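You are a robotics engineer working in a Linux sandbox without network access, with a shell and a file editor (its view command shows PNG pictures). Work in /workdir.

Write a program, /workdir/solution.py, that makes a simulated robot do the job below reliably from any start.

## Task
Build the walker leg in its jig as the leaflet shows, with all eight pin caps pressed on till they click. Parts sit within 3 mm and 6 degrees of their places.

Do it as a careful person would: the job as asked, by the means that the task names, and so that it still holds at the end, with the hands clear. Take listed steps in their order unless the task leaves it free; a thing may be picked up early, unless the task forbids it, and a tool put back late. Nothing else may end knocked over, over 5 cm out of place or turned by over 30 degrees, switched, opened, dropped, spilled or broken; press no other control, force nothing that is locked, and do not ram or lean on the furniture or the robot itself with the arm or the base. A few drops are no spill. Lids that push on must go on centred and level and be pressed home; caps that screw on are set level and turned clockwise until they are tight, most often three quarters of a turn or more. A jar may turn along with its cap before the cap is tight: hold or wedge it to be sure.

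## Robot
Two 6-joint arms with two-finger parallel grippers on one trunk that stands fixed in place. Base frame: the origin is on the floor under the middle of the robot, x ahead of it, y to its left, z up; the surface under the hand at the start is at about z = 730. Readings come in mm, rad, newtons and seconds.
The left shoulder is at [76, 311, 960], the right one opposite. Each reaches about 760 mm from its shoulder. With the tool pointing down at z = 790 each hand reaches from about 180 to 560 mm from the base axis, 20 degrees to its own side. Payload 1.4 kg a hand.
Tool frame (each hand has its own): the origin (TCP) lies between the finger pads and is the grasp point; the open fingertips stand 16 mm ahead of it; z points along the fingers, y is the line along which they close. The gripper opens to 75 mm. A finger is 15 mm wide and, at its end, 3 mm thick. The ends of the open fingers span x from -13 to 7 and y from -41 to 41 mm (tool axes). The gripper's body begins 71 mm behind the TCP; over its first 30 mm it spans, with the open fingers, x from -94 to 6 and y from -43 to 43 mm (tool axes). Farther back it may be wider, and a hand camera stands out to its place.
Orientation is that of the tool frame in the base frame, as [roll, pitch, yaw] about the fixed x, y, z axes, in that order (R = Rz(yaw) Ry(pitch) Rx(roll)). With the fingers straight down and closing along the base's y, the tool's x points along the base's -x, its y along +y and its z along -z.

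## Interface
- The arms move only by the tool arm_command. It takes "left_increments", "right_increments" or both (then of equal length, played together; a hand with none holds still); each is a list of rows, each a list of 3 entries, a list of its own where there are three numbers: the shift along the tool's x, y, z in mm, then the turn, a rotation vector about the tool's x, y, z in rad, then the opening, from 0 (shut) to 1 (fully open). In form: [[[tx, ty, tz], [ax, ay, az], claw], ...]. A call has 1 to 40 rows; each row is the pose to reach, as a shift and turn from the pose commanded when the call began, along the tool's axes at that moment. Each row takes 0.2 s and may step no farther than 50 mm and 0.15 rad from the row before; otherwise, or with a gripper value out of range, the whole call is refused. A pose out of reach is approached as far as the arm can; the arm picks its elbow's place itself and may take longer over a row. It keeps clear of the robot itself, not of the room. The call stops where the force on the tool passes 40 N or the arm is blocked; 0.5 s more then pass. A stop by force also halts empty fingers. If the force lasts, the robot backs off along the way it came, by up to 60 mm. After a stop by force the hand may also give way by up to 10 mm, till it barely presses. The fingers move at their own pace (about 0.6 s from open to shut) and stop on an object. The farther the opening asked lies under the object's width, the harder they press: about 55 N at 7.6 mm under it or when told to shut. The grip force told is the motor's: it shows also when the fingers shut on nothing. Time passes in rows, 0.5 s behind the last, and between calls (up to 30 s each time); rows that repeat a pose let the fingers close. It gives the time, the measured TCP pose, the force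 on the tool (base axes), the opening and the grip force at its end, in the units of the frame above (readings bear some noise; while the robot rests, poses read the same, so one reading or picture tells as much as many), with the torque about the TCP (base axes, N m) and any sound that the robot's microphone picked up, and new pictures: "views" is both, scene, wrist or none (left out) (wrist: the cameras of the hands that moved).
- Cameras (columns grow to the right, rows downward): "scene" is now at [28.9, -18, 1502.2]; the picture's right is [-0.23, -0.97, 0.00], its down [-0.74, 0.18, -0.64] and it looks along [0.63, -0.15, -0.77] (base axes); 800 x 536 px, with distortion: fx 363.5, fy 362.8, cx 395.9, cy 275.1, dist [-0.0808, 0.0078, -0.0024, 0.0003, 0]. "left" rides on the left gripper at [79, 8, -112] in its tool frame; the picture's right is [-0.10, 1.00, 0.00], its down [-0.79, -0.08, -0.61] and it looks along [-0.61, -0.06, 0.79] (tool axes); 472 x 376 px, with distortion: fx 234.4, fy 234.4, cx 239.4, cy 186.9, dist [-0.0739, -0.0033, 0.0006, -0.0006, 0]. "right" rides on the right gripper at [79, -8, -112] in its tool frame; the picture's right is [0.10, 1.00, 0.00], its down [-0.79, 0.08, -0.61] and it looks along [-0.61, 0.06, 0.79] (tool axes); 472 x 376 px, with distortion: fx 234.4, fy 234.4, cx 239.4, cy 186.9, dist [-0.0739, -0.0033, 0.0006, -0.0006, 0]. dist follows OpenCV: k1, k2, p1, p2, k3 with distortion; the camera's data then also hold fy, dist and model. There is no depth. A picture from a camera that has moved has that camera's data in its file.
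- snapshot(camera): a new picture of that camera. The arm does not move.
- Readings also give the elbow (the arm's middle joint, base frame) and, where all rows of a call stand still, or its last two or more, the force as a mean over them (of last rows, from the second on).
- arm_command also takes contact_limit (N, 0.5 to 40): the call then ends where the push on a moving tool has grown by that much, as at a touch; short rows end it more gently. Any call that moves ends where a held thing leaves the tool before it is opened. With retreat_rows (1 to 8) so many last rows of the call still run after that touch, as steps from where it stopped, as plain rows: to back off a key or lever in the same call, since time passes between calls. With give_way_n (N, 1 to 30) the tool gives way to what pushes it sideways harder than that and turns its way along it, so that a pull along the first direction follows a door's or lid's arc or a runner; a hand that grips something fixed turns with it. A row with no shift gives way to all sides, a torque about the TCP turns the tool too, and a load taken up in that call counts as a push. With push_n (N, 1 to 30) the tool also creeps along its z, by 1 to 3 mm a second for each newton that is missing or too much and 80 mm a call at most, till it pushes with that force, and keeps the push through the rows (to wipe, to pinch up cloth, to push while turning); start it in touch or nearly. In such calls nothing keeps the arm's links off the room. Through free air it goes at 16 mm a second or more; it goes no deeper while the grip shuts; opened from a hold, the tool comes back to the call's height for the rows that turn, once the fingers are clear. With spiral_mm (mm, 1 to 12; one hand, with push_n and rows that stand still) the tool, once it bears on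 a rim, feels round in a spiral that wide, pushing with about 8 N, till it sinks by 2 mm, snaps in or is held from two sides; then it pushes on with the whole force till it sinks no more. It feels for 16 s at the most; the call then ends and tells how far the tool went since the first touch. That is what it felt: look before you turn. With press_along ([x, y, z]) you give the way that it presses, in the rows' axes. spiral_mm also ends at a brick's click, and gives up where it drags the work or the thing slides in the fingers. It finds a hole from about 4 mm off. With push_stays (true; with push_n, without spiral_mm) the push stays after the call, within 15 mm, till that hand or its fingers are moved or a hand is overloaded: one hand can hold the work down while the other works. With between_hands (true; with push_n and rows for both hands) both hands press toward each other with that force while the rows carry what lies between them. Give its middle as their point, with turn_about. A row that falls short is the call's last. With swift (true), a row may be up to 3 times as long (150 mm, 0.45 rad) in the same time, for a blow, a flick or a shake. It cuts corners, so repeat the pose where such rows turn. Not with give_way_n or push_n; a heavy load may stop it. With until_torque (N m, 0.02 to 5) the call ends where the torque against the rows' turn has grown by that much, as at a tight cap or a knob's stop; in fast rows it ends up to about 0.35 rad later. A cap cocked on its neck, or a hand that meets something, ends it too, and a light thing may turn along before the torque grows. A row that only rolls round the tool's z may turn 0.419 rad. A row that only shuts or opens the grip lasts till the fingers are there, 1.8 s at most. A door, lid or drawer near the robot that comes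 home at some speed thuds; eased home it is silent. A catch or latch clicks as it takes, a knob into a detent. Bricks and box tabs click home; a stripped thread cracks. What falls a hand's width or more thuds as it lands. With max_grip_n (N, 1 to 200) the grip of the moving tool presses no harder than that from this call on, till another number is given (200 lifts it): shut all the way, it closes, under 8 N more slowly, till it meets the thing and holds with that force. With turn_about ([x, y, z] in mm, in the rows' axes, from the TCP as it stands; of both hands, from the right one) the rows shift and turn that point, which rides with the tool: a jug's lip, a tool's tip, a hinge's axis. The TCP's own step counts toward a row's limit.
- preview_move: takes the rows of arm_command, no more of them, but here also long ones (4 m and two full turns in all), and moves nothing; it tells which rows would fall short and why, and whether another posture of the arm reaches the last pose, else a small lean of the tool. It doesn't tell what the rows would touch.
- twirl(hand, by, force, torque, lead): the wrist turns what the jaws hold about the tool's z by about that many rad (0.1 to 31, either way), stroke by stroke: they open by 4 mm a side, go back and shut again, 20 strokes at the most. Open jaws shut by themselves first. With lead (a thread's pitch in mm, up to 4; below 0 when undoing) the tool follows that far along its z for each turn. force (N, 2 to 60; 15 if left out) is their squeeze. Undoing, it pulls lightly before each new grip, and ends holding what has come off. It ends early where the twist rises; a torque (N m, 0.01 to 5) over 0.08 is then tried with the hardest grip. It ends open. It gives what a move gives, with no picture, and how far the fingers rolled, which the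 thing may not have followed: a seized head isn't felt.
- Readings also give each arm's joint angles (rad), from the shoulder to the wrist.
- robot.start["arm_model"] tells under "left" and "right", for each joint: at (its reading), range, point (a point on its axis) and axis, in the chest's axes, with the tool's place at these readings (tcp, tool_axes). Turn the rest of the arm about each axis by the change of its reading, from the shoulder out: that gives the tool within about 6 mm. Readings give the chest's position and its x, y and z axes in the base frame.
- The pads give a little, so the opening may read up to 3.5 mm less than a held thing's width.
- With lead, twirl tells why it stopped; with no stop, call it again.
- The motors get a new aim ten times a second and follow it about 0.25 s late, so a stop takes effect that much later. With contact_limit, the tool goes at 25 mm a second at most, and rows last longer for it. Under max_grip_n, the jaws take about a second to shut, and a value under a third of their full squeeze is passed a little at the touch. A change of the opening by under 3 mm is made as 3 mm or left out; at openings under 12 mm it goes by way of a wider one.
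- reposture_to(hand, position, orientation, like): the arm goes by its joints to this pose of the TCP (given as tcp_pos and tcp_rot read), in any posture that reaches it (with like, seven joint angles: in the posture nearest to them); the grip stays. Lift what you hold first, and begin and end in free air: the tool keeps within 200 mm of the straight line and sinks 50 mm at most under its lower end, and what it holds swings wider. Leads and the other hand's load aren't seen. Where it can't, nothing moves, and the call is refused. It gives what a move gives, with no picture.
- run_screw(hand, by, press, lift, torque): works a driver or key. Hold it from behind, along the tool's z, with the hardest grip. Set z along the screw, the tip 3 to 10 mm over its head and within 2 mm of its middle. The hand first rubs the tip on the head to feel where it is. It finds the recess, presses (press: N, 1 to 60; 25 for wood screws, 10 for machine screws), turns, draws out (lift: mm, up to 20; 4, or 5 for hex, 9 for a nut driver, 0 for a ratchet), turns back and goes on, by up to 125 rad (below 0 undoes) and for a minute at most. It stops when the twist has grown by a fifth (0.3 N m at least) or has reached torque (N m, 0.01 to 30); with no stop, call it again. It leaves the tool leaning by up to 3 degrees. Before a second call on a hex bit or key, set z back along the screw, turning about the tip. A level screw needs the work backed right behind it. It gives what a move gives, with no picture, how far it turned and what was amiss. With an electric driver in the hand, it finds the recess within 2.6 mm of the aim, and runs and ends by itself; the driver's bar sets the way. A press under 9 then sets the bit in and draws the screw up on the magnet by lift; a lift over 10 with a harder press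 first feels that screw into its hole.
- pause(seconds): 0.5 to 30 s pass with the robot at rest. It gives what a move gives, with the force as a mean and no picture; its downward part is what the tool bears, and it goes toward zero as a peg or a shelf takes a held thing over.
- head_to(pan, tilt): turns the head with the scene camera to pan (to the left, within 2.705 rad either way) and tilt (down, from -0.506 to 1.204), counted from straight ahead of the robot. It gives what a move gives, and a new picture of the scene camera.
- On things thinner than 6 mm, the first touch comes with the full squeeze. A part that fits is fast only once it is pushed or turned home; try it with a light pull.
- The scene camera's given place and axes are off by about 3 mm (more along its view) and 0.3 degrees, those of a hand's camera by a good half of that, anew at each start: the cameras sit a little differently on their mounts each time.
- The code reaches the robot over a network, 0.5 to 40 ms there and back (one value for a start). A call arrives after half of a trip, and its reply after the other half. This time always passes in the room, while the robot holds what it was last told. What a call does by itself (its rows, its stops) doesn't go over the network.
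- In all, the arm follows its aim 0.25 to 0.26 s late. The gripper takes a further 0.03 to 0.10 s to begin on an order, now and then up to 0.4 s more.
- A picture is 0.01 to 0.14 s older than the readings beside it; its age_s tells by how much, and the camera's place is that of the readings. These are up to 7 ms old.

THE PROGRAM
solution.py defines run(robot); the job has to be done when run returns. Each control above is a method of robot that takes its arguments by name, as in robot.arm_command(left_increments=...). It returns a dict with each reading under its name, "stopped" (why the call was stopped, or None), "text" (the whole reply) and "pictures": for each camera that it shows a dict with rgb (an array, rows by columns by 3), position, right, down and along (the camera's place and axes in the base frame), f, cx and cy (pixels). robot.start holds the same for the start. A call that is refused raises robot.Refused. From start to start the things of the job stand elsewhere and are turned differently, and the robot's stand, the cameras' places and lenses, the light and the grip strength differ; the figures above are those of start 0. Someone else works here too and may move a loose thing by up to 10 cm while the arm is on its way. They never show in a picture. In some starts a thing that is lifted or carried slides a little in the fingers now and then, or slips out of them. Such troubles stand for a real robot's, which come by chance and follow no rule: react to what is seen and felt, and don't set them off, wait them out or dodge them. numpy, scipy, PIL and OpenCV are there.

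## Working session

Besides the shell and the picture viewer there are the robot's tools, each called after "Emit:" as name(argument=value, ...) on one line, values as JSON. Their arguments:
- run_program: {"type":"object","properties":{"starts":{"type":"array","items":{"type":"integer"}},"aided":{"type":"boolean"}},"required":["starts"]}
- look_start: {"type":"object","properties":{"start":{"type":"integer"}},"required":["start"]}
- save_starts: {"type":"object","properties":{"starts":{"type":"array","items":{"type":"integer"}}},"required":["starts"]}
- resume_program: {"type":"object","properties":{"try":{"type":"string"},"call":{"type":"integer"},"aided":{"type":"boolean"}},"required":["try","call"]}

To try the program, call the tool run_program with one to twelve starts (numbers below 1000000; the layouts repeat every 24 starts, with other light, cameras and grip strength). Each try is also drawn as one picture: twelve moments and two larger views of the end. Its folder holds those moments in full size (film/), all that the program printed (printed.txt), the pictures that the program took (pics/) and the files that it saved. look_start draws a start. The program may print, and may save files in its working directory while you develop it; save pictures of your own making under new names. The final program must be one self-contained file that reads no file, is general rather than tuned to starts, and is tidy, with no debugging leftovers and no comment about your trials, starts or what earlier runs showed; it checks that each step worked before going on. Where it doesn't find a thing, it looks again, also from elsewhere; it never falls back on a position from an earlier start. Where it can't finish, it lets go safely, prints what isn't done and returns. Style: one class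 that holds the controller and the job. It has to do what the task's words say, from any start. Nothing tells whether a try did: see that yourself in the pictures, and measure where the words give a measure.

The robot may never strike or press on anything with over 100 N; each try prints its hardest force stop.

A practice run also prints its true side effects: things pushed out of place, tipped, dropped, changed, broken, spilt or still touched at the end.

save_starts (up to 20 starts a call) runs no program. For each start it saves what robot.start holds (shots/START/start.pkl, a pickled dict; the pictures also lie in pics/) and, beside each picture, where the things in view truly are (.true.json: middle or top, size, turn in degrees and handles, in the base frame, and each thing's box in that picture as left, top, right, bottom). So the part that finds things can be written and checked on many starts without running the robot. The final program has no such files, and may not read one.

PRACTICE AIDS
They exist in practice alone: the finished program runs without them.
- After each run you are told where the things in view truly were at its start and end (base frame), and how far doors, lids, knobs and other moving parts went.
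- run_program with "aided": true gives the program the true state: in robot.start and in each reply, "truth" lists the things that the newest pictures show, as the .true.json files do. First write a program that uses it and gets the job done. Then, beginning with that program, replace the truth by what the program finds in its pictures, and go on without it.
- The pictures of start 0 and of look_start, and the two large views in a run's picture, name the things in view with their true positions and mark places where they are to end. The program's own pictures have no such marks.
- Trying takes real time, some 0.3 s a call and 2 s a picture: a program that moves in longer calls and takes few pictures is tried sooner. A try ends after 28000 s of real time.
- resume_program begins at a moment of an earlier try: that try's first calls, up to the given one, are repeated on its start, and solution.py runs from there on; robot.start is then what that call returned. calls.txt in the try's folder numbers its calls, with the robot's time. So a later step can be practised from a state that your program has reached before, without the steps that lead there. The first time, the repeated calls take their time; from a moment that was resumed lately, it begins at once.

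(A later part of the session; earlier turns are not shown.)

Emit:
run_program(starts=[39,42,28,11,19,24,25,34])

```text
start 39: the program ran to its end; ended at 1240 s after 705 calls; force stops 0; side effects: none; picture: runs/027_start39/film.png
truly, at the start (base frame, mm): leg jig middle [331.0, -13.0, 751.0], turned 91.0 degrees; hip block middle [328.0, 319.0, 756.0], turned 137.0 degrees; knee block middle [511.0, 173.0, 758.0], turned 70.0 degrees; foot block middle [484.0, 69.0, 758.0], turned -86.0 degrees; foot sole middle [534.0, -238.0, 750.0], turned -91.0 degrees; thigh link middle [463.0, 303.0, 746.0], turned 3.0 degrees; thigh link middle [323.0, 190.0, 746.0], turned -126.0 degrees; shin link middle [223.0, 157.0, 746.0], turned 122.0 degrees; shin link middle [432.0, -87.0, 746.0], turned 102.0 degrees; pin cap middle [509.0, -134.0, 748.0], turned 137.0 degrees; pin cap middle [386.0, -262.0, 748.0], turned -130.0 degrees; pin cap middle [400.0, -378.0, 748.0], turned -80.0 degrees; pin cap middle [233.0, -301.0, 748.0], turned -24.0 degrees; pin cap middle [229.0, -59.0, 748.0], turned -114.0 degrees; pin cap middle [262.0, -211.0, 748.0], turned -56.0 degrees; pin cap middle [365.0, -327.0, 748.0], turned -112.0 degrees
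truly, at the end (base frame, mm): leg jig middle [331.0, -13.0, 751.0], turned 91.0 degrees; hip block middle [343.0, -115.0, 771.0], turned 91.0 degrees; knee block middle [316.0, -17.0, 771.0], turned 91.0 degrees; foot block middle [328.0, 93.0, 771.0], turned 91.0 degrees; foot sole middle [327.0, 113.0, 763.0], turned 90.0 degrees; thigh link middle [313.0, -67.0, 775.0], turned -69.0 degrees; thigh link middle [347.0, -66.0, 775.0], turned -69.0 degrees; shin link middle [345.0, 41.0, 775.0], turned 74.0 degrees; shin link middle [311.0, 40.0, 775.0], turned 74.0 degrees; pin cap middle [360.0, -102.0, 785.0], turned 114.0 degrees; pin cap middle [333.0, -32.0, 785.0], turned -38.0 degrees; pin cap middle [326.0, -102.0, 785.0], turned 11.0 degrees; pin cap middle [333.0, -2.0, 785.0], turned 126.0 degrees; pin cap middle [358.0, 84.0, 785.0], turned 109.0 degrees; pin cap middle [324.0, 83.0, 785.0], turned -11.0 degrees; pin cap middle [299.0, -2.0, 785.0], turned 86.0 degrees
The leg is built and all eight caps clicked.

start 42: the program ran to its end; ended at 1605 s after 764 calls; force stops 0; side effects: none; picture: runs/027_start42/film.png
truly, at the start (base frame, mm): leg jig middle [442.0, -42.0, 751.0], turned -90.0 degrees; hip block middle [474.0, 320.0, 756.0], turned 156.0 degrees; knee block middle [569.0, 294.0, 758.0], turned 77.0 degrees; foot block middle [614.0, 75.0, 758.0], turned -19.0 degrees; foot sole middle [638.0, -56.0, 750.0], turned 148.0 degrees; thigh link middle [346.0, 25.0, 746.0], turned -101.0 degrees; thigh link middle [341.0, 225.0, 746.0], turned -171.0 degrees; shin link middle [433.0, 203.0, 746.0], turned -85.0 degrees; shin link middle [602.0, -353.0, 746.0], turned -5.0 degrees; pin cap middle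 [506.0, -300.0, 748.0], turned -36.0 degrees; pin cap middle [335.0, -361.0, 748.0], turned 117.0 degrees; pin cap middle [321.0, -231.0, 748.0], turned 175.0 degrees; pin cap middle [412.0, -361.0, 748.0], turned 151.0 degrees; pin cap middle [359.0, -282.0, 748.0], turned 166.0 degrees; pin cap middle [573.0, -135.0, 748.0], turned 107.0 degrees; pin cap middle [488.0, -229.0, 748.0], turned 62.0 degrees
truly, at the end (base frame, mm): leg jig middle [442.0, -42.0, 751.0], turned -90.0 degrees; hip block middle [431.0, 60.0, 771.0], turned -90.0 degrees; knee block middle [457.0, -38.0, 771.0], turned -90.0 degrees; foot block middle [444.0, -148.0, 771.0], turned -90.0 degrees; foot sole middle [444.0, -168.0, 763.0], turned -90.0 degrees; thigh link middle [427.0, 12.0, 775.0], turned -70.0 degrees; thigh link middle [461.0, 12.0, 775.0], turned 110.0 degrees; shin link middle [461.0, -96.0, 775.0], turned -106.0 degrees; shin link middle [427.0, -96.0, 775.0], turned 74.0 degrees; pin cap middle [440.0, -23.0, 785.0], turned -171.0 degrees; pin cap middle [440.0, -53.0, 785.0], turned 44.0 degrees; pin cap middle [474.0, -23.0, 785.0], turned 41.0 degrees; pin cap middle [449.0, -139.0, 785.0], turned 180.0 degrees; pin cap middle [474.0, -53.0, 785.0], turned 46.0 degrees; pin cap middle [414.0, 47.0, 785.0], turned 79.0 degrees; pin cap middle [415.0, -139.0, 785.0], turned 62.0 degrees
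Not done: cap.

start 28: the program ran to its end; ended at 1041 s after 615 calls; force stops 0; side effects: none; picture: runs/027_start28/film.png
truly, at the start (base frame, mm): leg jig middle [392.0, -92.0, 751.0], turned -90.0 degrees; hip block middle [480.0, 281.0, 753.0], turned -102.0 degrees; knee block middle [557.0, 141.0, 758.0], turned -100.0 degrees; foot block middle [568.0, 2.0, 758.0], turned -119.0 degrees; foot sole middle [423.0, -349.0, 750.0], turned 124.0 degrees; thigh link middle [288.0, 147.0, 746.0], turned 64.0 degrees; thigh link middle [370.0, 231.0, 746.0], turned 4.0 degrees; shin link middle [462.0, 177.0, 746.0], turned 79.0 degrees; shin link middle [532.0, -219.0, 746.0], turned 61.0 degrees; pin cap middle [259.0, -368.0, 736.0], turned 177.0 degrees; pin cap middle [294.0, -411.0, 748.0], turned -155.0 degrees; pin cap middle [525.0, -292.0, 748.0], turned 33.0 degrees; pin cap middle [530.0, -392.0, 748.0], turned -33.0 degrees; pin cap middle [587.0, -166.0, 748.0], turned 74.0 degrees; pin cap middle [284.0, -248.0, 748.0], turned 120.0 degrees; pin cap middle [331.0, -459.0, 736.0], turned -52.0 degrees
truly, at the end (base frame, mm): leg jig middle [392.0, -92.0, 751.0], turned -90.0 degrees; hip block middle [381.0, 10.0, 771.0], turned -90.0 degrees; knee block middle [407.0, -88.0, 771.0], turned -90.0 degrees; foot block middle [394.0, -199.0, 771.0], turned -90.0 degrees; foot sole middle [394.0, -218.0, 763.0], turned -90.0 degrees; thigh link middle [377.0, -38.0, 775.0], turned 111.0 degrees; thigh link middle [411.0, -39.0, 775.0], turned -70.0 degrees; shin link middle [377.0, -147.0, 775.0], turned 73.0 degrees; shin link middle [411.0, -147.0, 775.0], turned 73.0 degrees; pin cap middle [364.0, -190.0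, 785.0], turned 87.0 degrees; pin cap middle [424.0, -103.0, 785.0], turned 96.0 degrees; pin cap middle [424.0, -73.0, 785.0], turned 66.0 degrees; pin cap middle [398.0, -3.0, 785.0], turned -121.0 degrees; pin cap middle [390.0, -73.0, 785.0], turned 33.0 degrees; pin cap middle [364.0, -3.0, 785.0], turned 156.0 degrees; pin cap middle [390.0, -103.0, 785.0], turned -129.0 degrees
The leg is built and all eight caps clicked.

start 11: the program ran to its end; ended at 574 s after 308 calls; force stops 0; side effects: none; picture: runs/027_start11/film.png
truly, at the start (base frame, mm): leg jig middle [442.0, -42.0, 751.0], turned -90.0 degrees; hip block middle [514.0, 327.0, 754.0], turned 170.0 degrees; knee block middle [597.0, 289.0, 758.0], turned 166.0 degrees; foot block middle [562.0, 34.0, 758.0], turned 86.0 degrees; foot sole middle [581.0, -82.0, 750.0], turned -136.0 degrees; thigh link middle [370.0, 184.0, 746.0], turned -52.0 degrees; thigh link middle [348.0, 299.0, 746.0], turned -4.0 degrees; shin link middle [519.0, 207.0, 746.0], turned -91.0 degrees; shin link middle [410.0, -400.0, 741.0], turned 169.0 degrees; pin cap middle [639.0, -325.0, 748.0], turned 74.0 degrees; pin cap middle [554.0, -251.0, 748.0], turned 69.0 degrees; pin cap middle [346.0, -155.0, 748.0], turned 42.0 degrees; pin cap middle [652.0, -42.0, 736.0], turned -83.0 degrees; pin cap middle [490.0, -309.0, 748.0], turned 74.0 degrees; pin cap middle [525.0, -350.0, 748.0], turned 104.0 degrees; pin cap middle [492.0, -246.0, 748.0], turned 144.0 degrees
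truly, at the end (base frame, mm): leg jig middle [442.0, -42.0, 751.0], turned -90.0 degrees; hip block middle [431.0, 61.0, 771.0], turned -91.0 degrees; knee block middle [457.0, -38.0, 771.0], turned -90.0 degrees; foot block middle [444.0, -148.0, 771.0], turned -90.0 degrees; foot sole middle [445.0, -167.0, 763.0], turned -90.0 degrees; thigh link middle [427.0, 12.0, 775.0], turned -70.0 degrees; thigh link middle [411.0, 7.0, 764.0], turned 4.0 degrees; shin link middle [519.0, 207.0, 746.0], turned -91.0 degrees; shin link middle [410.0, -400.0, 741.0], turned 169.0 degrees; pin cap middle [639.0, -325.0, 748.0], turned 74.0 degrees; pin cap middle [554.0, -251.0, 748.0], turned 69.0 degrees; pin cap middle [346.0, -155.0, 748.0], turned 42.0 degrees; pin cap middle [652.0, -42.0, 736.0], turned -83.0 degrees; pin cap middle [490.0, -309.0, 748.0], turned 74.0 degrees; pin cap middle [525.0, -350.0, 748.0], turned 105.0 degrees; pin cap middle [492.0, -246.0, 748.0], turned 144.0 degrees
Not done: thigh, shin, shin, cap, cap, cap, cap, cap, cap, cap, cap.

start 19: the program ran to its end; ended at 1211 s after 660 calls; force stops 0; side effects: none; picture: runs/027_start19/film.png
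truly, at the start (base frame, mm): leg jig middle [442.0, -42.0, 751.0], turned -90.0 degrees; hip block middle [616.0, 305.0, 758.0], turned -19.0 degrees; knee block middle [554.0, -38.0, 758.0], turned -117.0 degrees; foot block middle [653.0, 14.0, 753.0], turned -176.0 degrees; foot sole middle [548.0, 74.0, 750.0], turned 25.0 degrees; thigh link middle [333.0, 225.0, 746.0], turned -176.0 degrees; thigh link middle [464.0, 166.0, 746.0], turned 15.0 degrees; shin link middle [413.0, 304.0, 746.0], turned -75.0 degrees; shin link middle [315.0, -177.0, 744.0], turned 107.0 degrees; pin cap middle [340.0, -51.0, 748.0], turned -16.0 degrees; pin cap middle [316.0, -399.0, 736.0], turned -28.0 degrees; pin cap middle [593.0, -221.0, 748.0], turned -32.0 degrees; pin cap middle [600.0, -312.0, 748.0], turned -20.0 degrees; pin cap middle [596.0, -350.0, 748.0], turned 84.0 degrees; pin cap middle [519.0, -243.0, 748.0], turned 91.0 degrees; pin cap middle [331.0, -17.0, 748.0], turned -39.0 degrees
truly, at the end (base frame, mm): leg jig middle [442.0, -42.0, 751.0], turned -90.0 degrees; hip block middle [431.0, 60.0, 771.0], turned -90.0 degrees; knee block middle [458.0, -38.0, 771.0], turned -90.0 degrees; foot block middle [444.0, -148.0, 771.0], turned -90.0 degrees; foot sole middle [444.0, -168.0, 763.0], turned -91.0 degrees; thigh link middle [461.0, 12.0, 775.0], turned 111.0 degrees; thigh link middle [428.0, 12.0, 775.0], turned -69.0 degrees; shin link middle [428.0, -96.0, 775.0], turned -107.0 degrees; shin link middle [461.0, -96.0, 775.0], turned -107.0 degrees; pin cap middle [475.0, -23.0, 785.0], turned 135.0 degrees; pin cap middle [441.0, -23.0, 785.0], turned -173.0 degrees; pin cap middle [448.0, 47.0, 785.0], turned -33.0 degrees; pin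 cap middle [414.0, 47.0, 785.0], turned -34.0 degrees; pin cap middle [414.0, -139.0, 785.0], turned 49.0 degrees; pin cap middle [448.0, -139.0, 785.0], turned 77.0 degrees; pin cap middle [474.0, -53.0, 785.0], turned -99.0 degrees
The leg is built and all eight caps clicked.

start 24: the program ran to its end; ended at 1662 s after 874 calls; force stops 0; side effects: none; picture: runs/027_start24/film.png
truly, at the start (base frame, mm): leg jig middle [442.0, -42.0, 751.0], turned -90.0 degrees; hip block middle [335.0, 77.0, 758.0], turned 4.0 degrees; knee block middle [649.0, 297.0, 756.0], turned 85.0 degrees; foot block middle [628.0, 142.0, 758.0], turned 134.0 degrees; foot sole middle [527.0, 194.0, 750.0], turned 15.0 degrees; thigh link middle [377.0, 289.0, 746.0], turned -168.0 degrees; thigh link middle [464.0, 197.0, 746.0], turned -92.0 degrees; shin link middle [380.0, 201.0, 746.0], turned -140.0 degrees; shin link middle [571.0, -203.0, 746.0], turned -116.0 degrees; pin cap middle [634.0, -219.0, 748.0], turned 152.0 degrees; pin cap middle [525.0, -125.0, 748.0], turned 178.0 degrees; pin cap middle [494.0, -234.0, 748.0], turned -1.0 degrees; pin cap middle [527.0, 84.0, 748.0], turned 103.0 degrees; pin cap middle [580.0, -287.0, 748.0], turned 31.0 degrees; pin cap middle [591.0, -331.0, 748.0], turned 89.0 degrees; pin cap middle [547.0, 2.0, 748.0], turned 53.0 degrees
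truly, at the end (base frame, mm): leg jig middle [442.0, -42.0, 751.0], turned -90.0 degrees; hip block middle [430.0, 61.0, 771.0], turned -90.0 degrees; knee block middle [456.0, -38.0, 771.0], turned 90.0 degrees; foot block middle [469.0, -115.0, 776.0], turned -102.0 degrees; foot sole middle [465.0, -134.0, 768.0], turned -102.0 degrees; thigh link middle [460.0, 12.0, 775.0], turned 110.0 degrees; thigh link middle [426.0, 12.0, 775.0], turned 110.0 degrees; shin link middle [456.0, -94.0, 780.0], turned -113.0 degrees; shin link middle [422.0, -94.0, 771.0], turned -112.0 degrees; pin cap middle [634.0, -219.0, 748.0], turned 152.0 degrees; pin cap middle [525.0, -125.0, 748.0], turned 178.0 degrees; pin cap middle [494.0, -234.0, 748.0], turned -1.0 degrees; pin cap middle [527.0, 84.0, 748.0], turned 103.0 degrees; pin cap middle [580.0, -287.0, 748.0], turned 31.0 degrees; pin cap middle [591.0, -331.0, 748.0], turned 89.0 degrees; pin cap middle [547.0, 2.0, 748.0], turned 53.0 degrees
Not done: shin, cap, cap, cap, cap, cap, cap, cap, cap.

start 25: the program ran to its end; ended at 1476 s after 818 calls; force stops 0; side effects: none; picture: runs/027_start25/film.png
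truly, at the start (base frame, mm): leg jig middle [442.0, 8.0, 751.0], turned -90.0 degrees; hip block middle [541.0, 207.0, 758.0], turned -107.0 degrees; knee block middle [621.0, 272.0, 758.0], turned -177.0 degrees; foot block middle [550.0, 351.0, 758.0], turned 76.0 degrees; foot sole middle [612.0, -8.0, 750.0], turned -63.0 degrees; thigh link middle [344.0, 110.0, 746.0], turned -71.0 degrees; thigh link middle [449.0, 351.0, 746.0], turned 37.0 degrees; shin link middle [433.0, 253.0, 746.0], turned -85.0 degrees; shin link middle [485.0, -337.0, 746.0], turned 13.0 degrees; pin cap middle [576.0, 48.0, 748.0], turned -121.0 degrees; pin cap middle [311.0, -230.0, 736.0], turned -179.0 degrees; pin cap middle [547.0, -68.0, 748.0], turned -34.0 degrees; pin cap middle [376.0, -300.0, 748.0], turned -139.0 degrees; pin cap middle [636.0, -196.0, 748.0], turned -136.0 degrees; pin cap middle [356.0, -339.0, 748.0], turned -46.0 degrees; pin cap middle [590.0, -162.0, 748.0], turned -115.0 degrees
truly, at the end (base frame, mm): leg jig middle [442.0, 8.0, 751.0], turned -90.0 degrees; hip block middle [431.0, 111.0, 771.0], turned -89.0 degrees; knee block middle [457.0, 12.0, 771.0], turned 89.0 degrees; foot block middle [443.0, -98.0, 771.0], turned -90.0 degrees; foot sole middle [444.0, -118.0, 763.0], turned -90.0 degrees; thigh link middle [428.0, 62.0, 775.0], turned -70.0 degrees; thigh link middle [461.0, 62.0, 775.0], turned -70.0 degrees; shin link middle [427.0, -46.0, 775.0], turned 73.0 degrees; shin link middle [461.0, -46.0, 775.0], turned 73.0 degrees; pin cap middle [448.0, 97.0, 785.0], turned 148.0 degrees; pin cap middle [474.0, 27.0, 785.0], turned -15.0 degrees; pin cap middle [440.0, 27.0, 785.0], turned -154.0 degrees; pin cap middle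 [440.0, -3.0, 785.0], turned 157.0 degrees; pin cap middle [414.0, -89.0, 785.0], turned -30.0 degrees; pin cap middle [414.0, 97.0, 785.0], turned 176.0 degrees; pin cap middle [448.0, -89.0, 785.0], turned 124.0 degrees
The leg is built and all eight caps clicked.

start 34: the program ran to its end; ended at 1132 s after 660 calls; force stops 0; side effects: none; picture: runs/027_start34/film.png
truly, at the start (base frame, mm): leg jig middle [442.0, -92.0, 751.0], turned -90.0 degrees; hip block middle [331.0, 36.0, 758.0], turned 50.0 degrees; knee block middle [572.0, 139.0, 758.0], turned -119.0 degrees; foot block middle [584.0, 19.0, 758.0], turned -86.0 degrees; foot sole middle [535.0, -191.0, 750.0], turned -169.0 degrees; thigh link middle [335.0, 175.0, 746.0], turned 40.0 degrees; thigh link middle [459.0, 111.0, 746.0], turned 172.0 degrees; shin link middle [466.0, 268.0, 744.0], turned 50.0 degrees; shin link middle [543.0, -413.0, 746.0], turned -151.0 degrees; pin cap middle [500.0, -309.0, 748.0], turned 169.0 degrees; pin cap middle [306.0, -456.0, 736.0], turned -51.0 degrees; pin cap middle [365.0, -271.0, 748.0], turned 168.0 degrees; pin cap middle [354.0, -453.0, 736.0], turned 124.0 degrees; pin cap middle [579.0, -341.0, 748.0], turned -11.0 degrees; pin cap middle [452.0, -459.0, 736.0], turned 63.0 degrees; pin cap middle [613.0, -243.0, 748.0], turned -29.0 degrees
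truly, at the end (base frame, mm): leg jig middle [442.0, -92.0, 751.0], turned -90.0 degrees; hip block middle [431.0, 10.0, 771.0], turned -90.0 degrees; knee block middle [457.0, -88.0, 771.0], turned -89.0 degrees; foot block middle [443.0, -198.0, 771.0], turned -90.0 degrees; foot sole middle [444.0, -218.0, 763.0], turned -90.0 degrees; thigh link middle [427.0, -38.0, 775.0], turned -70.0 degrees; thigh link middle [461.0, -38.0, 775.0], turned 111.0 degrees; shin link middle [427.0, -146.0, 775.0], turned -107.0 degrees; shin link middle [461.0, -146.0, 775.0], turned -107.0 degrees; pin cap middle [474.0, -103.0, 785.0], turned -163.0 degrees; pin cap middle [448.0, -3.0, 785.0], turned 82.0 degrees; pin cap middle [474.0, -73.0, 785.0], turned 5.0 degrees; pin cap middle [440.0, -73.0, 785.0], turned -20.0 degrees; pin cap middle [448.0, -189.0, 785.0], turned 2.0 degrees; pin cap middle [414.0, -3.0, 785.0], turned 92.0 degrees; pin cap middle [414.0, -189.0, 785.0], turned -14.0 degrees
The leg is built and all eight caps clicked.
```

```bash
cd /workdir; ls runs | tail -20; wc -l src/*; cat build.sh; cat dev/fault.py; cat dev/su.sh
```

```text
025_start55
025_start60
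025_start62
025_start67
025_start68
025_start70
026_start28
026_start29
026_start39
026_start40
026_start42
026_start47
027_start11
027_start19
027_start24
027_start25
027_start28
027_start34
027_start39
027_start42
   223 src/10_geo.py
    93 src/20_shapes.py
   197 src/30_vision.py
   189 src/40_plan.py
   282 src/45_survey.py
    37 src/55_entry.py
   164 src/60_arms.py
   296 src/70_seeing.py
   165 src/80_planning.py
   365 src/90_steps.py
  2011 total
#!/bin/bash
cd /workdir; cat src/[0-9]*.py "$@" > solution.py; python3 -c "import ast;ast.parse(open('solution.py').read())"

LIMIT_CALLS = 1300
class Faulty(LegBuilder):
    def deliver(self, arm):
        if not hasattr(self, 'faults'):
            self.rng = np.random.default_rng(int(abs(self.robot.start['left_tcp_pos'][0]) * 10) + int(self.robot.start['pictures']['left']['f'] * 10))
            self.faults = {int(self.rng.integers(0, 4)), int(self.rng.integers(4, 8)), int(self.rng.integers(8, 16))}
        n = len(self.built) - 1
        if n in self.faults:
            self.faults.remove(n)
            tool = self.tool(arm); goal = (self.jig @ self.seats[n].T)[:3, 3]; u = self.rng.uniform(0, 1)
            self.travel(arm, shifted(tool, u * (goal - tool[:3, 3]) * [1, 1, 0] + 25 * Z))
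            self.log('FAULT %s at %s u %.2f' % (arm.held.kind.name, self.carried(arm)[:3, 3].round(), u))
            self.set_opening(arm, arm.width + 14, 5)
            raise Setback('the held thing left the tool')
        super().deliver(arm)
LegBuilder = Faulty
def _pick(self, thing, pick=Faulty.pick):
    done = self.__dict__.setdefault('shoved', set())
    if thing.name in ('thigh', 'cap') and thing.name not in done:
        done.add(thing.name); self.shove(thing); raise Setback('test shove')
    pick(self, thing)
Faulty.pick = _pick
cd /workdir; for d in runs/$1*; do echo "== $d $(grep -c SETBACK $d/dbg.txt) setbacks, $(grep -c ' LAY \[' $d/dbg.txt) lays, $(tail -1 $d/dbg.txt)"; grep -h "SETBACK\|OUT OF\|STOP\|Error\|MOVED\|ASIDE" $d/dbg.txt | cut -c1-${3:-90} | head -${2:-6}; done
```

```bash
cd /workdir; cat src/90_steps.py
```

```text
    # ------------------------------------------------------------ handling

    def bear(self, arm, grip, steps, point=(0, 0, 0)):
        """Takes what sits at grip in the hand through steps of (its pose, the force that it exerts at a point of it, rows)."""
        aims = [(self.steer(arm, T @ inv(grip), force, apply(T, [point])[0]), rows) for T, force, rows in steps]
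        try:
            if not self.play(arm, aims, pressing=True):
                self.play(arm, aims[-1:], pressing=True)
        except Setback as setback:  # a stop against the work does no harm, and what came of it is looked at next
            self.log('STOP in bear: %s' % setback)
            self.play(arm, [(arm.q, 2)])

    def confirm_hold(self, arm):
        """Gives the part up as fallen if the fingers no longer have it."""
        held = arm.held
        if abs(arm.width - held.width + 1) > 4.5 if held.firm else arm.width < 2:
            self.log('width %.1f of %.1f' % (arm.width, held.width))
            self.leads.append(Record(name=held.kind.name, xy=apply(self.carried(arm), [held.kind.centre])[0, :2], score=0.9))
            self.upset.add(held.kind.name)
            self.release(arm)
            raise Setback('the %s is not in the fingers as it should be' % held.kind.name)

    def follow(self, arm, thing, spread):
        """Finds a part anew as the hand comes down on it."""
        view = self.look(arm)
        found = refind(view, thing, spread, self.screens(thing), 0.7)
        self.log('  refind %.2f' % found.merit, gap(thing.T, found.T), view, None, 'near')
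        if found.merit > CREDIBLE[thing.name] - 0.1:
            thing.T = found.T
        elif not trunk_hides(view.T[:3, 3], thing.T[:3, 3]):
            self.lift(arm, 30)
            raise Setback('the %s is not where it was' % thing.name)

    def shove(self, thing):
        """Shifts a part along the ground with the shut fingertips."""
        plan = self.plan_shove(thing)
        if plan is None:
            return
        arm, tip, planned = plan.arm, inv(plan.hand), thing.T
        self.log('SHOVE %s %s by %s %s' % (thing.name, thing.xy.round(), plan.shift, arm.name))
        self.use(arm)
        arm.claw = 1.0
        self.hover(arm, shifted(plan.hand, plan.start), 40)
        for spread, height, claw in ((5, 25, 1.0), (2, 0, 0.0)):
            self.follow(arm, thing, spread)
            arm.claw, error = claw, gap(planned, thing.T)[:3]
            self.lower(arm, shifted(plan.hand, plan.start + error), height)
        self.bear(arm, tip, [(pose(plan.end + error), 1.5 * unit(plan.shift), int(norm(plan.end - plan.start) / 5) + 3)])
        self.log('  shoved', gap(pose(plan.end + error), self.tool(arm) @ tip))
        self.loose = [other for other in self.loose if other is not thing]
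        self.expect(thing.kind, shifted(thing.T, plan.shift))
        self.upset.add(thing.name)
        self.lift(arm, 50)

    def pick(self, thing):
        """Takes a loose part in the fingers; one that cannot be taken where it lies is pushed elsewhere first."""
        failures, thing.evidence, thing.looks = self.failures_at(thing.xy), 0.0, 0
        plan = self.plan_pick(thing) if failures % 4 < 3 else None
        if plan is None:
            self.shunned.append(thing.T)
            if failures:
                self.shove(thing)
            raise Setback('there is no way to take the %s' % thing.name)
        arm, inner = plan.arm, inv(thing.T) @ plan.tool
        self.log('PICK %s %s %s cost %.1f lean %.0f w %.0f %s' % (thing.name, thing.xy.round(), arm.name, plan.cost, np.degrees(np.arccos(min(1, -plan.tool[2, 2]))), plan.width, 'seat' if plan.seat else 'LAY' + '*' * plan.makeshift))
        self.use(arm)
        arm.claw = 1.0
        self.hover(arm, plan.tool, 30)
        self.shunned.append(plan.tool)
        for spread, height in ((5, 13), (2, 0)):
            self.follow(arm, thing, spread)
            arm.claw = min(1.0, plan.opening / OPEN)
            self.lower(arm, thing.T @ inner, height)
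        for again in (True, False):
            off = gap(thing.T @ inner, self.tool(arm))
            self.log('  at %.0f' % (plan.opening - plan.width), off)
            if off[2] < 2.2 + (not again) + 3 * plan.makeshift and norm(off[:2]) < 3.5:
                break
            if not again:
                self.lift(arm, 40)
                raise Setback('the fingers met something beside the %s' % thing.name)
            self.lower(arm, thing.T @ inner, 0)
        if plan.makeshift:  # the fingertips stay on the ground while they close, to get as much of the part as they can
            self.bear(arm, inv(inner), [(thing.T, -2.5 * Z, 4)], inner[:3, 3])
        grip = inv(self.tool(arm)) @ thing.T
        grip[1, 3] = inv(inner)[1, 3]
        self.set_opening(arm, 0, 6)
        self.loose = [other for other in self.loose if other is not thing]
        seen = inv(nudged(arm.mount, arm.error[MOUNT])) @ grip
        arm.held = Record(kind=thing.kind, seen=seen, anchor=seen, width=plan.width, firm=not plan.makeshift, score=0.65, failures=0)
        self.confirm_hold(arm)
        self.shunned.pop()
        self.lift(arm, 40)
        self.confirm_hold(arm)
        view = self.look(arm)
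        score = self.check_grip(arm, view, first=True)
        self.log('  grip %.2f w %.1f' % (score, arm.width), gap(grip, self.grip(arm)), view, arm, 'grip')
        if score > 0.5 and arm.held.firm:  # the part sits midway between the fingers, which tells how the camera is mounted
            middle = apply(arm.held.seen @ inner, [PAD])
            self.learn(arm, lambda error, _: apply(nudged(arm.mount, error[MOUNT]), middle)[:, 1], np.array([[0.25]]))

    def release(self, arm):
        """Takes the load off the part, opens the fingers and lifts them clear."""
        held, arm.held = arm.held, None
        self.play(arm, [(arm.q, 2)])
        self.set_opening(arm, max(held.width, arm.width) + TIGHT_PLAY + 1, 5)
        self.lift(arm, 50)

    def lay_down(self, arm, plan):
        kind = arm.held.kind
        self.hover(arm, plan.place @ inv(self.grip(arm)), 28)
        self.check_grip(arm, self.look(arm))
        for height in (10, -3):
            self.lower(arm, plan.place @ inv(self.grip(arm)), height)
        self.regrasps += 1
        self.expect(kind, plan.rest)
        self.release(arm)

    def deliver(self, arm):
        """Takes the held part to its seat, or to where it can be gripped better."""
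        held = arm.held
        for seat in self.seats:
            seat.unsure = False
        hold = arm, inv(self.grip(arm))[None], np.array([held.width]), np.zeros(1)
        plan = self.route(held.kind, [hold], self.relief(), direct=held.firm and held.failures < (2 if held.kind.name == 'cap' else 3))
        if plan is None:
            self.put_aside(arm)
        elif plan.seat is None:
            self.log('LAY %s cost %.1f' % (plan.place[:3, 3].round(), plan.cost))
            self.lay_down(arm, plan)
        else:
            self.log('SEAT %s cost %.1f lean %.0f' % (plan.place[:2, 3].round(), plan.cost, np.degrees(np.arccos(min(1, -(plan.place @ inv(self.grip(arm)))[2, 2])))))
            self.insert(arm, plan.seat, plan.place)

    def put_aside(self, arm):
        """Sets the held part down, however it is held, on the nearest free spot."""
        kind, T = arm.held.kind, self.carried(arm)
        spots = self.spots(self.relief(), kind)
        places = spots @ resting(kind.body, T[:3, :3])
        place = places[np.minimum(posture_cost(arm.side, arm.error, places @ inv(self.grip(arm)), 45), 1e3).argmin()]
        self.upset.add(kind.name)
        self.log('ASIDE %s' % place[:3, 3].round())
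        self.lay_down(arm, Record(place=shifted(place, 1.5 * Z), rest=place))

    # ------------------------------------------------------------ fitting

    def line_up(self, arm, first):
        """Brings the held part to just over a pose in the jig's frame, by sight of both."""
        for _ in range(2):
            self.hover(arm, self.jig @ first @ inv(self.grip(arm)), 26)
            for height in (13, 5):
                self.lower(arm, self.jig @ first @ inv(self.grip(arm)), height)
                self.confirm_hold(arm)
                view = self.look(arm)
                seen = self.sight_jig(arm, view) or self.sight_jig(arm, view, search=True)
                score = self.check_grip(arm, view)
                self.log('  hover %d %s grip %.2f' % (height, view.jig, score), gap(self.jig @ first, self.carried(arm)))
                if not seen and view.matched < 0.3:
                    break
            else:
                return
            self.log('', None, view, arm, 'nojig')
            self.lift(arm, 30)
            self.regain_jig(arm)
        self.shunned.append(self.jig @ first @ inv(self.grip(arm)))
        raise Setback('the jig cannot be seen from over the seat')

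    def insert(self, arm, seat, place):
        """Puts the held part into a seat, where it is to have a pose in the jig's frame."""
        held, entry = arm.held, ENTRIES[seat.name]
        firsts = np.array([first_touch(place, entry.depth, way) for way in entry.ways])
        k = (np.minimum(posture_cost(arm.side, arm.error, self.jig @ firsts @ inv(self.grip(arm)), 40), 50)
             + [2 * seat.tried.count(i) for i in range(len(firsts))]).argmin()
        seat.tried.append(k)
        seat.aimed, seat.unsure, self.heard = place, True, ''
        self.line_up(arm, firsts[k])
        way, first, home = entry.ways[k], self.jig @ firsts[k], self.jig @ place
        if way is STRAIGHT:
            steps = [(shifted(first, -2 * Z), 0 * Z, 3), (shifted(first, -2 * Z), -1.5 * Z, 2)]
            steps += [(shifted(first, -4 * Z), d - 2 * Z, 2) for d in (X, Y, -X, -Y)] + [(home, -3 * Z, 3)]
        else:
            side, down = home[:3, :3] @ way.toward, shifted(first, -3 * Z)
            within, home = shifted(first, 3.5 * side - 3.5 * Z), shifted(home, max(entry.depth - 9, 0) * Z)
            steps = [(down, 0 * Z, 3), (down, -1.5 * Z, 2), (within, 2.5 * side - 1.5 * Z, 5), (within, 2.5 * side - 1.5 * Z, 1), (home, 1.5 * side - 3 * Z, 5)]
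        self.bear(arm, self.grip(arm), steps + [(home, -entry.push * Z, 3), (home, -entry.push * Z, 1), (home, -2 * Z, 3)], way.low)
        self.jig_doubt = self.jig_doubt + [0.5, 0.5, 1e-5]
        self.confirm_hold(arm)
        view = self.look(arm)
        self.sight_jig(arm, view)
        score = self.check_grip(arm, view)
        off = gap(self.jig @ place, self.carried(arm))
        self.log('  pushed way %d %s grip %.2f' % (k, view.jig, score), off, view, arm, 'in')
        sunk = off[2] < entry.home and norm(off[:2]) < 3.5 and norm(off[3:5]) < 0.05 + 0.08 * (seat.name in ('cap', 'sole'))
        if seat.name == 'cap' and (sunk or 'snap' in self.heard):
            sunk = self.click(arm, self.grip(arm), self.carried(arm)) or sunk
        if not sunk:
            held.failures += 1
            self.shunned.append(home @ inv(self.grip(arm)))
            self.lift(arm, entry.depth + 20)
            raise Setback('the %s did not go in' % seat.name)
        self.release(arm)

    def click(self, arm, grip, T):
        """Presses what sits at grip in the hand, and is now at T, down harder and harder until a cap clicks."""
        for force in CLICK_FORCES:
            if 'snap' not in self.heard:
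                self.bear(arm, grip, [(T, -force * Z, 7), (T, -force * Z, 2), (T, -2 * Z, 5)])
                self.log('  press %d heard %s' % (force, self.heard), gap(T, self.tool(arm) @ grip))
        return 'snap' in self.heard

    def poke(self, arm, point, force):
        """Presses down on a point with the tips of the shut fingers; with no force given, until a cap clicks."""
        touch = self.plan_touch([arm], [(point + 6 * Z, self.relief())])
        if touch.cost == np.inf:
            return
        arm.claw, T, tip = 0.0, pose(point), inv(touch.hand)
        self.hover(arm, T @ inv(tip), 22)
        jig = self.jig
        self.sight_jig(arm, self.look(arm))
        T = self.jig @ inv(jig) @ T
        for height in (12, 5):
            self.lower(arm, T @ inv(tip), height)
        self.bear(arm, tip, [(T, -1 * Z, 4), (T, -(force or 4) * Z, 5), (T, -(force or 4) * Z, 2), (T, -2 * Z, 3)])
        self.log('  poked', gap(T, self.tool(arm) @ tip))
        if not force:
            self.click(arm, tip, T)
        arm.claw = 1.0
        self.lift(arm, 50)

    def judge(self, view, name, place):
        """Fits a part at its seat; the find tells whether it sits as it should."""
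        body, home = SHAPES[name], self.jig @ place
        others = [(other, self.jig @ T) for other, T in self.built if T is not place]
        starts = [home, shifted(home, 5 * Z)] + [shifted(home, 10 * Z)] * (ENTRIES[name].depth > 10)
        prior = belief((2, 2, 4), 0.01 if name == 'cap' else 0.05)
        fits = [fit(view, [(body, np.eye(4))], T, prior, (4, 3) + FINE, others) for T in starts]
        found = max(fits, key=lambda f: f.score + 0.04 * (f is fits[0]))
        off, colours = gap(home, found.T), tints(view.rgb[silhouette(view, [(body, found.T)], -1) & view.free])
        self.log('  judge %s %s n%d %s like %.2f' % (name, ' '.join('%.2f' % f.score for f in fits), found.count, view.jig, likeness(colours, name).sum() / (len(colours) + 1)), off, view, None, 'judge')
        found.there = found.score > CREDIBLE[name] and norm(off[:2]) < 5 and (name != 'cap' or likeness(colours, name).sum() > 0.6 * len(colours))
        found.seated = found.there and norm(off[:3]) < 2.8 and norm(apply(found.T, body.hull) - apply(home, body.hull)).max() < 3.8
        return found

    def secure(self, seat):
        """Checks a part that was let go at its seat, and presses it home if it needs that."""
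        arm, place = self.busy, seat.aimed
        kind, cap, views = self.kinds[seat.name], seat.name == 'cap', []
        for attempt in range(4):
            if cap and 'snap' in self.heard:
                break
            if attempt < 2:
                views.append(self.look(arm))
                self.sight_jig(arm, views[-1])
            else:
                views.append(self.look_at((self.jig @ place)[:2, 3], 215, views) or views[-1])
            found = self.judge(views[-1], seat.name, place)
            if found.seated and attempt >= {'cap': 3, 'sole': 1}.get(seat.name, 0):
                self.unheard += cap
                break
            if attempt % 2 == 0 and (found.there or seat.name == 'sole'):
                top = (2, -13, 16) if seat.name == 'sole' else kind.centre * [1, 1, 2]
                self.poke(self.busy, apply(found.T if found.there else self.jig @ place, [top])[0], None if cap else 6)
        else:
            seat.unsure = False
            self.leads.append(Record(name=seat.name, xy=apply(found.T, [kind.centre])[0, :2], score=0.9))
            self.upset.add(seat.name)
            if found.there:
                self.expect(kind, found.T)
            raise Setback('the %s does not sit right' % seat.name)
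        seat.place, seat.unsure, self.heard, self.regrasps = place, False, '', 0
        self.log('DONE %s' % seat.name)

    def audit(self):
        """Looks whether the blocks, the sole and the links are still in their seats, and opens the seat of one that is not."""
        for seat in self.seats:
            seat.checked = seat.place is None or seat.name == 'cap'
        views = []
        while len(views) < 4 and (doubted := [seat for seat in self.seats if not seat.checked]):
            view = self.look_at(np.mean([(self.jig @ seat.place)[:2, 3] for seat in doubted], 0), 240, views)
            if view is None:
                return
            if view.matched < 0.3:
                self.regain_jig(self.busy)
            views.append(view)
            for seat in doubted:
                found = self.judge(view, seat.name, seat.place)
                seat.checked = found.count > 25 and found.score > 0.33 and norm(gap(self.jig @ seat.place, found.T)[:3]) < 3.5
        for seat in self.seats:
            if not seat.checked:
                seat.place, seat.unsure = None, True
                self.log('AUDIT %s' % seat.name)
                self.secure(seat)

    # ------------------------------------------------------------ the job

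    def recover(self):
        """After a setback: gets the working hand clear and finds out whether it still has its part."""
        arm = self.busy
        try:
            if arm and arm.held:
                self.set_opening(arm, 0)
                self.confirm_hold(arm)
            if arm and self.tool(arm)[2, 3] < BOARD + 60:
                self.lift(arm, 45)
        except Setback:
            pass

    def step(self, name):
        """One step toward filling a seat of a kind."""
        held = self.busy and self.busy.held
        if self.jig is None:
            self.survey()
        elif held:
            (self.deliver if held.kind.name == name else self.put_aside)(self.busy)
        elif unsure := [seat for seat in self.seats if seat.unsure]:
            self.secure(unsure[0])
        else:
            thing = self.find(name)
            if name == 'cap' and ('cap' in self.upset or abs(thing.T[2, 3] - BOARD) > 3):
                self.examine(thing)
            self.pick(thing)

    def build(self):
        """Fills the seats in the leaflet's order, with a check before the links, before the caps and at the end."""
        audits, setbacks, most = [4, 8, 16], 0, 0
        while setbacks < 20 and self.regrasps < 9:
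            filled = next((i for i, seat in enumerate(self.seats) if seat.place is None), len(self.seats))
            count = len(self.built) - 1
            if count > most:
                most, setbacks = count, 0
            try:
                if audits and filled >= audits[0]:
                    self.audit()
                    audits.pop(0)
                elif filled < len(self.seats):
                    self.step(self.seats[filled].name)
                else:
                    return
            except (Setback, self.robot.Refused) as setback:
                self.log('SETBACK %s' % setback)
                setbacks += 1
                if isinstance(setback, Missing):  # the part may be in a seat where it was not made out
                    setbacks += 4
                    for seat in self.seats:
                        seat.unsure = seat.place is None and seat.aimed is not None
                self.recover()

    def finish(self):
        """Sets down whatever is still held, takes the hands away and tells what is not done."""
        for arm in self.arms:
            for action in (self.put_aside, self.put_aside, self.release, self.park, self.park):
                try:
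                    if arm.held or action == self.park:
                        action(arm)
                except (Setback, self.robot.Refused):
                    self.recover()
        missing = [seat.name for seat in self.seats if seat.place is None] + ['the click of a cap'] * self.unheard
        print('Not done: %s.' % ', '.join(missing) if missing else 'The leg is built and all eight caps clicked.')


def run(robot):
    builder = LegBuilder(robot)
    builder.build()
    builder.finish()
```

```bash
cd /workdir; for s in 11 24 42; do echo "== $s"; grep -n "FAULT\|SHOVE\|shoved\|SETBACK\|DONE\|AUDIT\|ASIDE" runs/027_start$s/dbg.txt | cut -c1-120 | tail -42; done
```

```text
== 11
17:32 FAULT hip at [447.  99. 797.] u 0.84 
18:33 SETBACK the held thing left the tool 
31:60 DONE hip 
50:102 DONE knee 
78:162 DONE foot 
90:182 SETBACK the sole did not go in 
98:204 DONE sole 
105:211 SHOVE thigh [352. 300.] by [  0 -50   0] left 
108:218   shoved [0.8 -1.9 0.2|-0.25 -0.86 -0.44]
109:219 SETBACK test shove 
117:231 FAULT thigh at [420.  42. 809.] u 0.87 
118:232 SETBACK the held thing left the tool 
132:259 DONE thigh 
135:263 SETBACK there is no way to take the thigh 
137:265 SETBACK there is no way to take the thigh 
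139:267 SETBACK there is no way to take the thigh 
141:269 SETBACK there is no way to take the thigh 
143:271 SETBACK there is no way to take the thigh 
145:273 SETBACK there is no way to take the thigh 
147:275 SETBACK there is no way to take the thigh 
149:277 SETBACK there is no way to take the thigh 
154:285 SETBACK there is no way to take the thigh 
156:287 SETBACK there is no way to take the thigh 
158:289 SETBACK there is no way to take the thigh 
160:291 SETBACK there is no way to take the thigh 
162:293 SETBACK there is no way to take the thigh 
164:295 SETBACK there is no way to take the thigh 
166:297 SETBACK there is no way to take the thigh 
168:299 SETBACK there is no way to take the thigh 
170:301 SETBACK there is no way to take the thigh 
172:303 SETBACK there is no way to take the thigh 
174:305 SETBACK there is no way to take the thigh 
176:307 SETBACK there is no way to take the thigh 
== 24
21:42 DONE hip 
33:65 DONE knee 
40:77 SETBACK the arm did not get there 
47:99 SETBACK the arm did not get there 
66:137 SETBACK the foot did not go in 
72:150 DONE foot 
90:196 SETBACK the sole does not sit right 
134:285 SETBACK no sole was found 
141:306 SETBACK the sole does not sit right 
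149:319 SETBACK the sole is not in the fingers as it should be 
185:390 SETBACK no sole was found 
192:412 DONE sole 
198:417 SHOVE thigh [462. 199.] by [ 0 50  0] left 
201:424   shoved [-5.1 2.9 -4.4|1.14 0.70 0.49]
202:425 SETBACK test shove 
215:452 DONE thigh 
227:475 DONE thigh 
234:487 FAULT shin at [397.  64. 792.] u 0.50 
235:488 SETBACK the held thing left the tool 
248:516 DONE shin 
268:563 SETBACK the jig cannot be seen from over the seat 
274:578 SETBACK the jig cannot be seen from over the seat 
280:593 SETBACK the jig cannot be seen from over the seat 
286:608 SETBACK the jig cannot be seen from over the seat 
292:623 SETBACK the jig cannot be seen from over the seat 
298:638 SETBACK the jig cannot be seen from over the seat 
304:653 SETBACK the jig cannot be seen from over the seat 
310:668 SETBACK the jig cannot be seen from over the seat 
316:683 SETBACK the jig cannot be seen from over the seat 
322:698 SETBACK the jig cannot be seen from over the seat 
328:713 SETBACK the jig cannot be seen from over the seat 
334:728 SETBACK the jig cannot be seen from over the seat 
340:743 SETBACK the jig cannot be seen from over the seat 
346:758 SETBACK the jig cannot be seen from over the seat 
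352:773 SETBACK the jig cannot be seen from over the seat 
365:804 SETBACK the shin did not go in 
370:814 SETBACK the shin did not go in 
375:824 SETBACK the shin did not go in 
391:862 SETBACK the shin does not sit right 
398:873 SETBACK the fingers met something beside the shin 
== 42
94:187 SHOVE thigh [350.  22.] by [  0 -50   0] right 
97:194   shoved [-5.6 -4.4 -3.3|-1.08 0.65 0.43]
98:195 SETBACK test shove 
105:207 FAULT thigh at [370.  15. 805.] u 0.21 
106:208 SETBACK the held thing left the tool 
119:236 DONE thigh 
131:259 DONE thigh 
142:279 SETBACK the shin did not go in 
148:292 DONE shin 
160:316 DONE shin 
170:320 SHOVE cap [ 623. -281.] by [-35 -14   0] right 
173:327   shoved [1.7 -1.3 -3.5|0.26 0.04 -0.31]
174:328 SETBACK test shove 
182:347 FAULT cap at [444.   0. 805.] u 0.87 
183:348 SETBACK the held thing left the tool 
199:382 DONE cap 
212:412 DONE cap 
225:442 DONE cap 
241:471 DONE cap 
256:501 DONE cap 
270:532 DONE cap 
286:561 DONE cap 
309:611 SETBACK there is no way to take the cap 
312:619 SETBACK there is no way to take the cap 
315:627 SETBACK there is no way to take the cap 
318:635 SETBACK there is no way to take the cap 
321:643 SETBACK there is no way to take the cap 
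324:651 SETBACK there is no way to take the cap 
327:659 SETBACK there is no way to take the cap 
330:667 SETBACK there is no way to take the cap 
333:675 SETBACK there is no way to take the cap 
336:683 SETBACK there is no way to take the cap 
339:691 SETBACK there is no way to take the cap 
342:699 SETBACK there is no way to take the cap 
345:707 SETBACK there is no way to take the cap 
348:715 SETBACK there is no way to take the cap 
351:723 SETBACK there is no way to take the cap 
354:731 SETBACK there is no way to take the cap 
357:739 SETBACK there is no way to take the cap 
360:747 SETBACK there is no way to take the cap 
363:755 SETBACK there is no way to take the cap 
366:763 SETBACK there is no way to take the cap 
```

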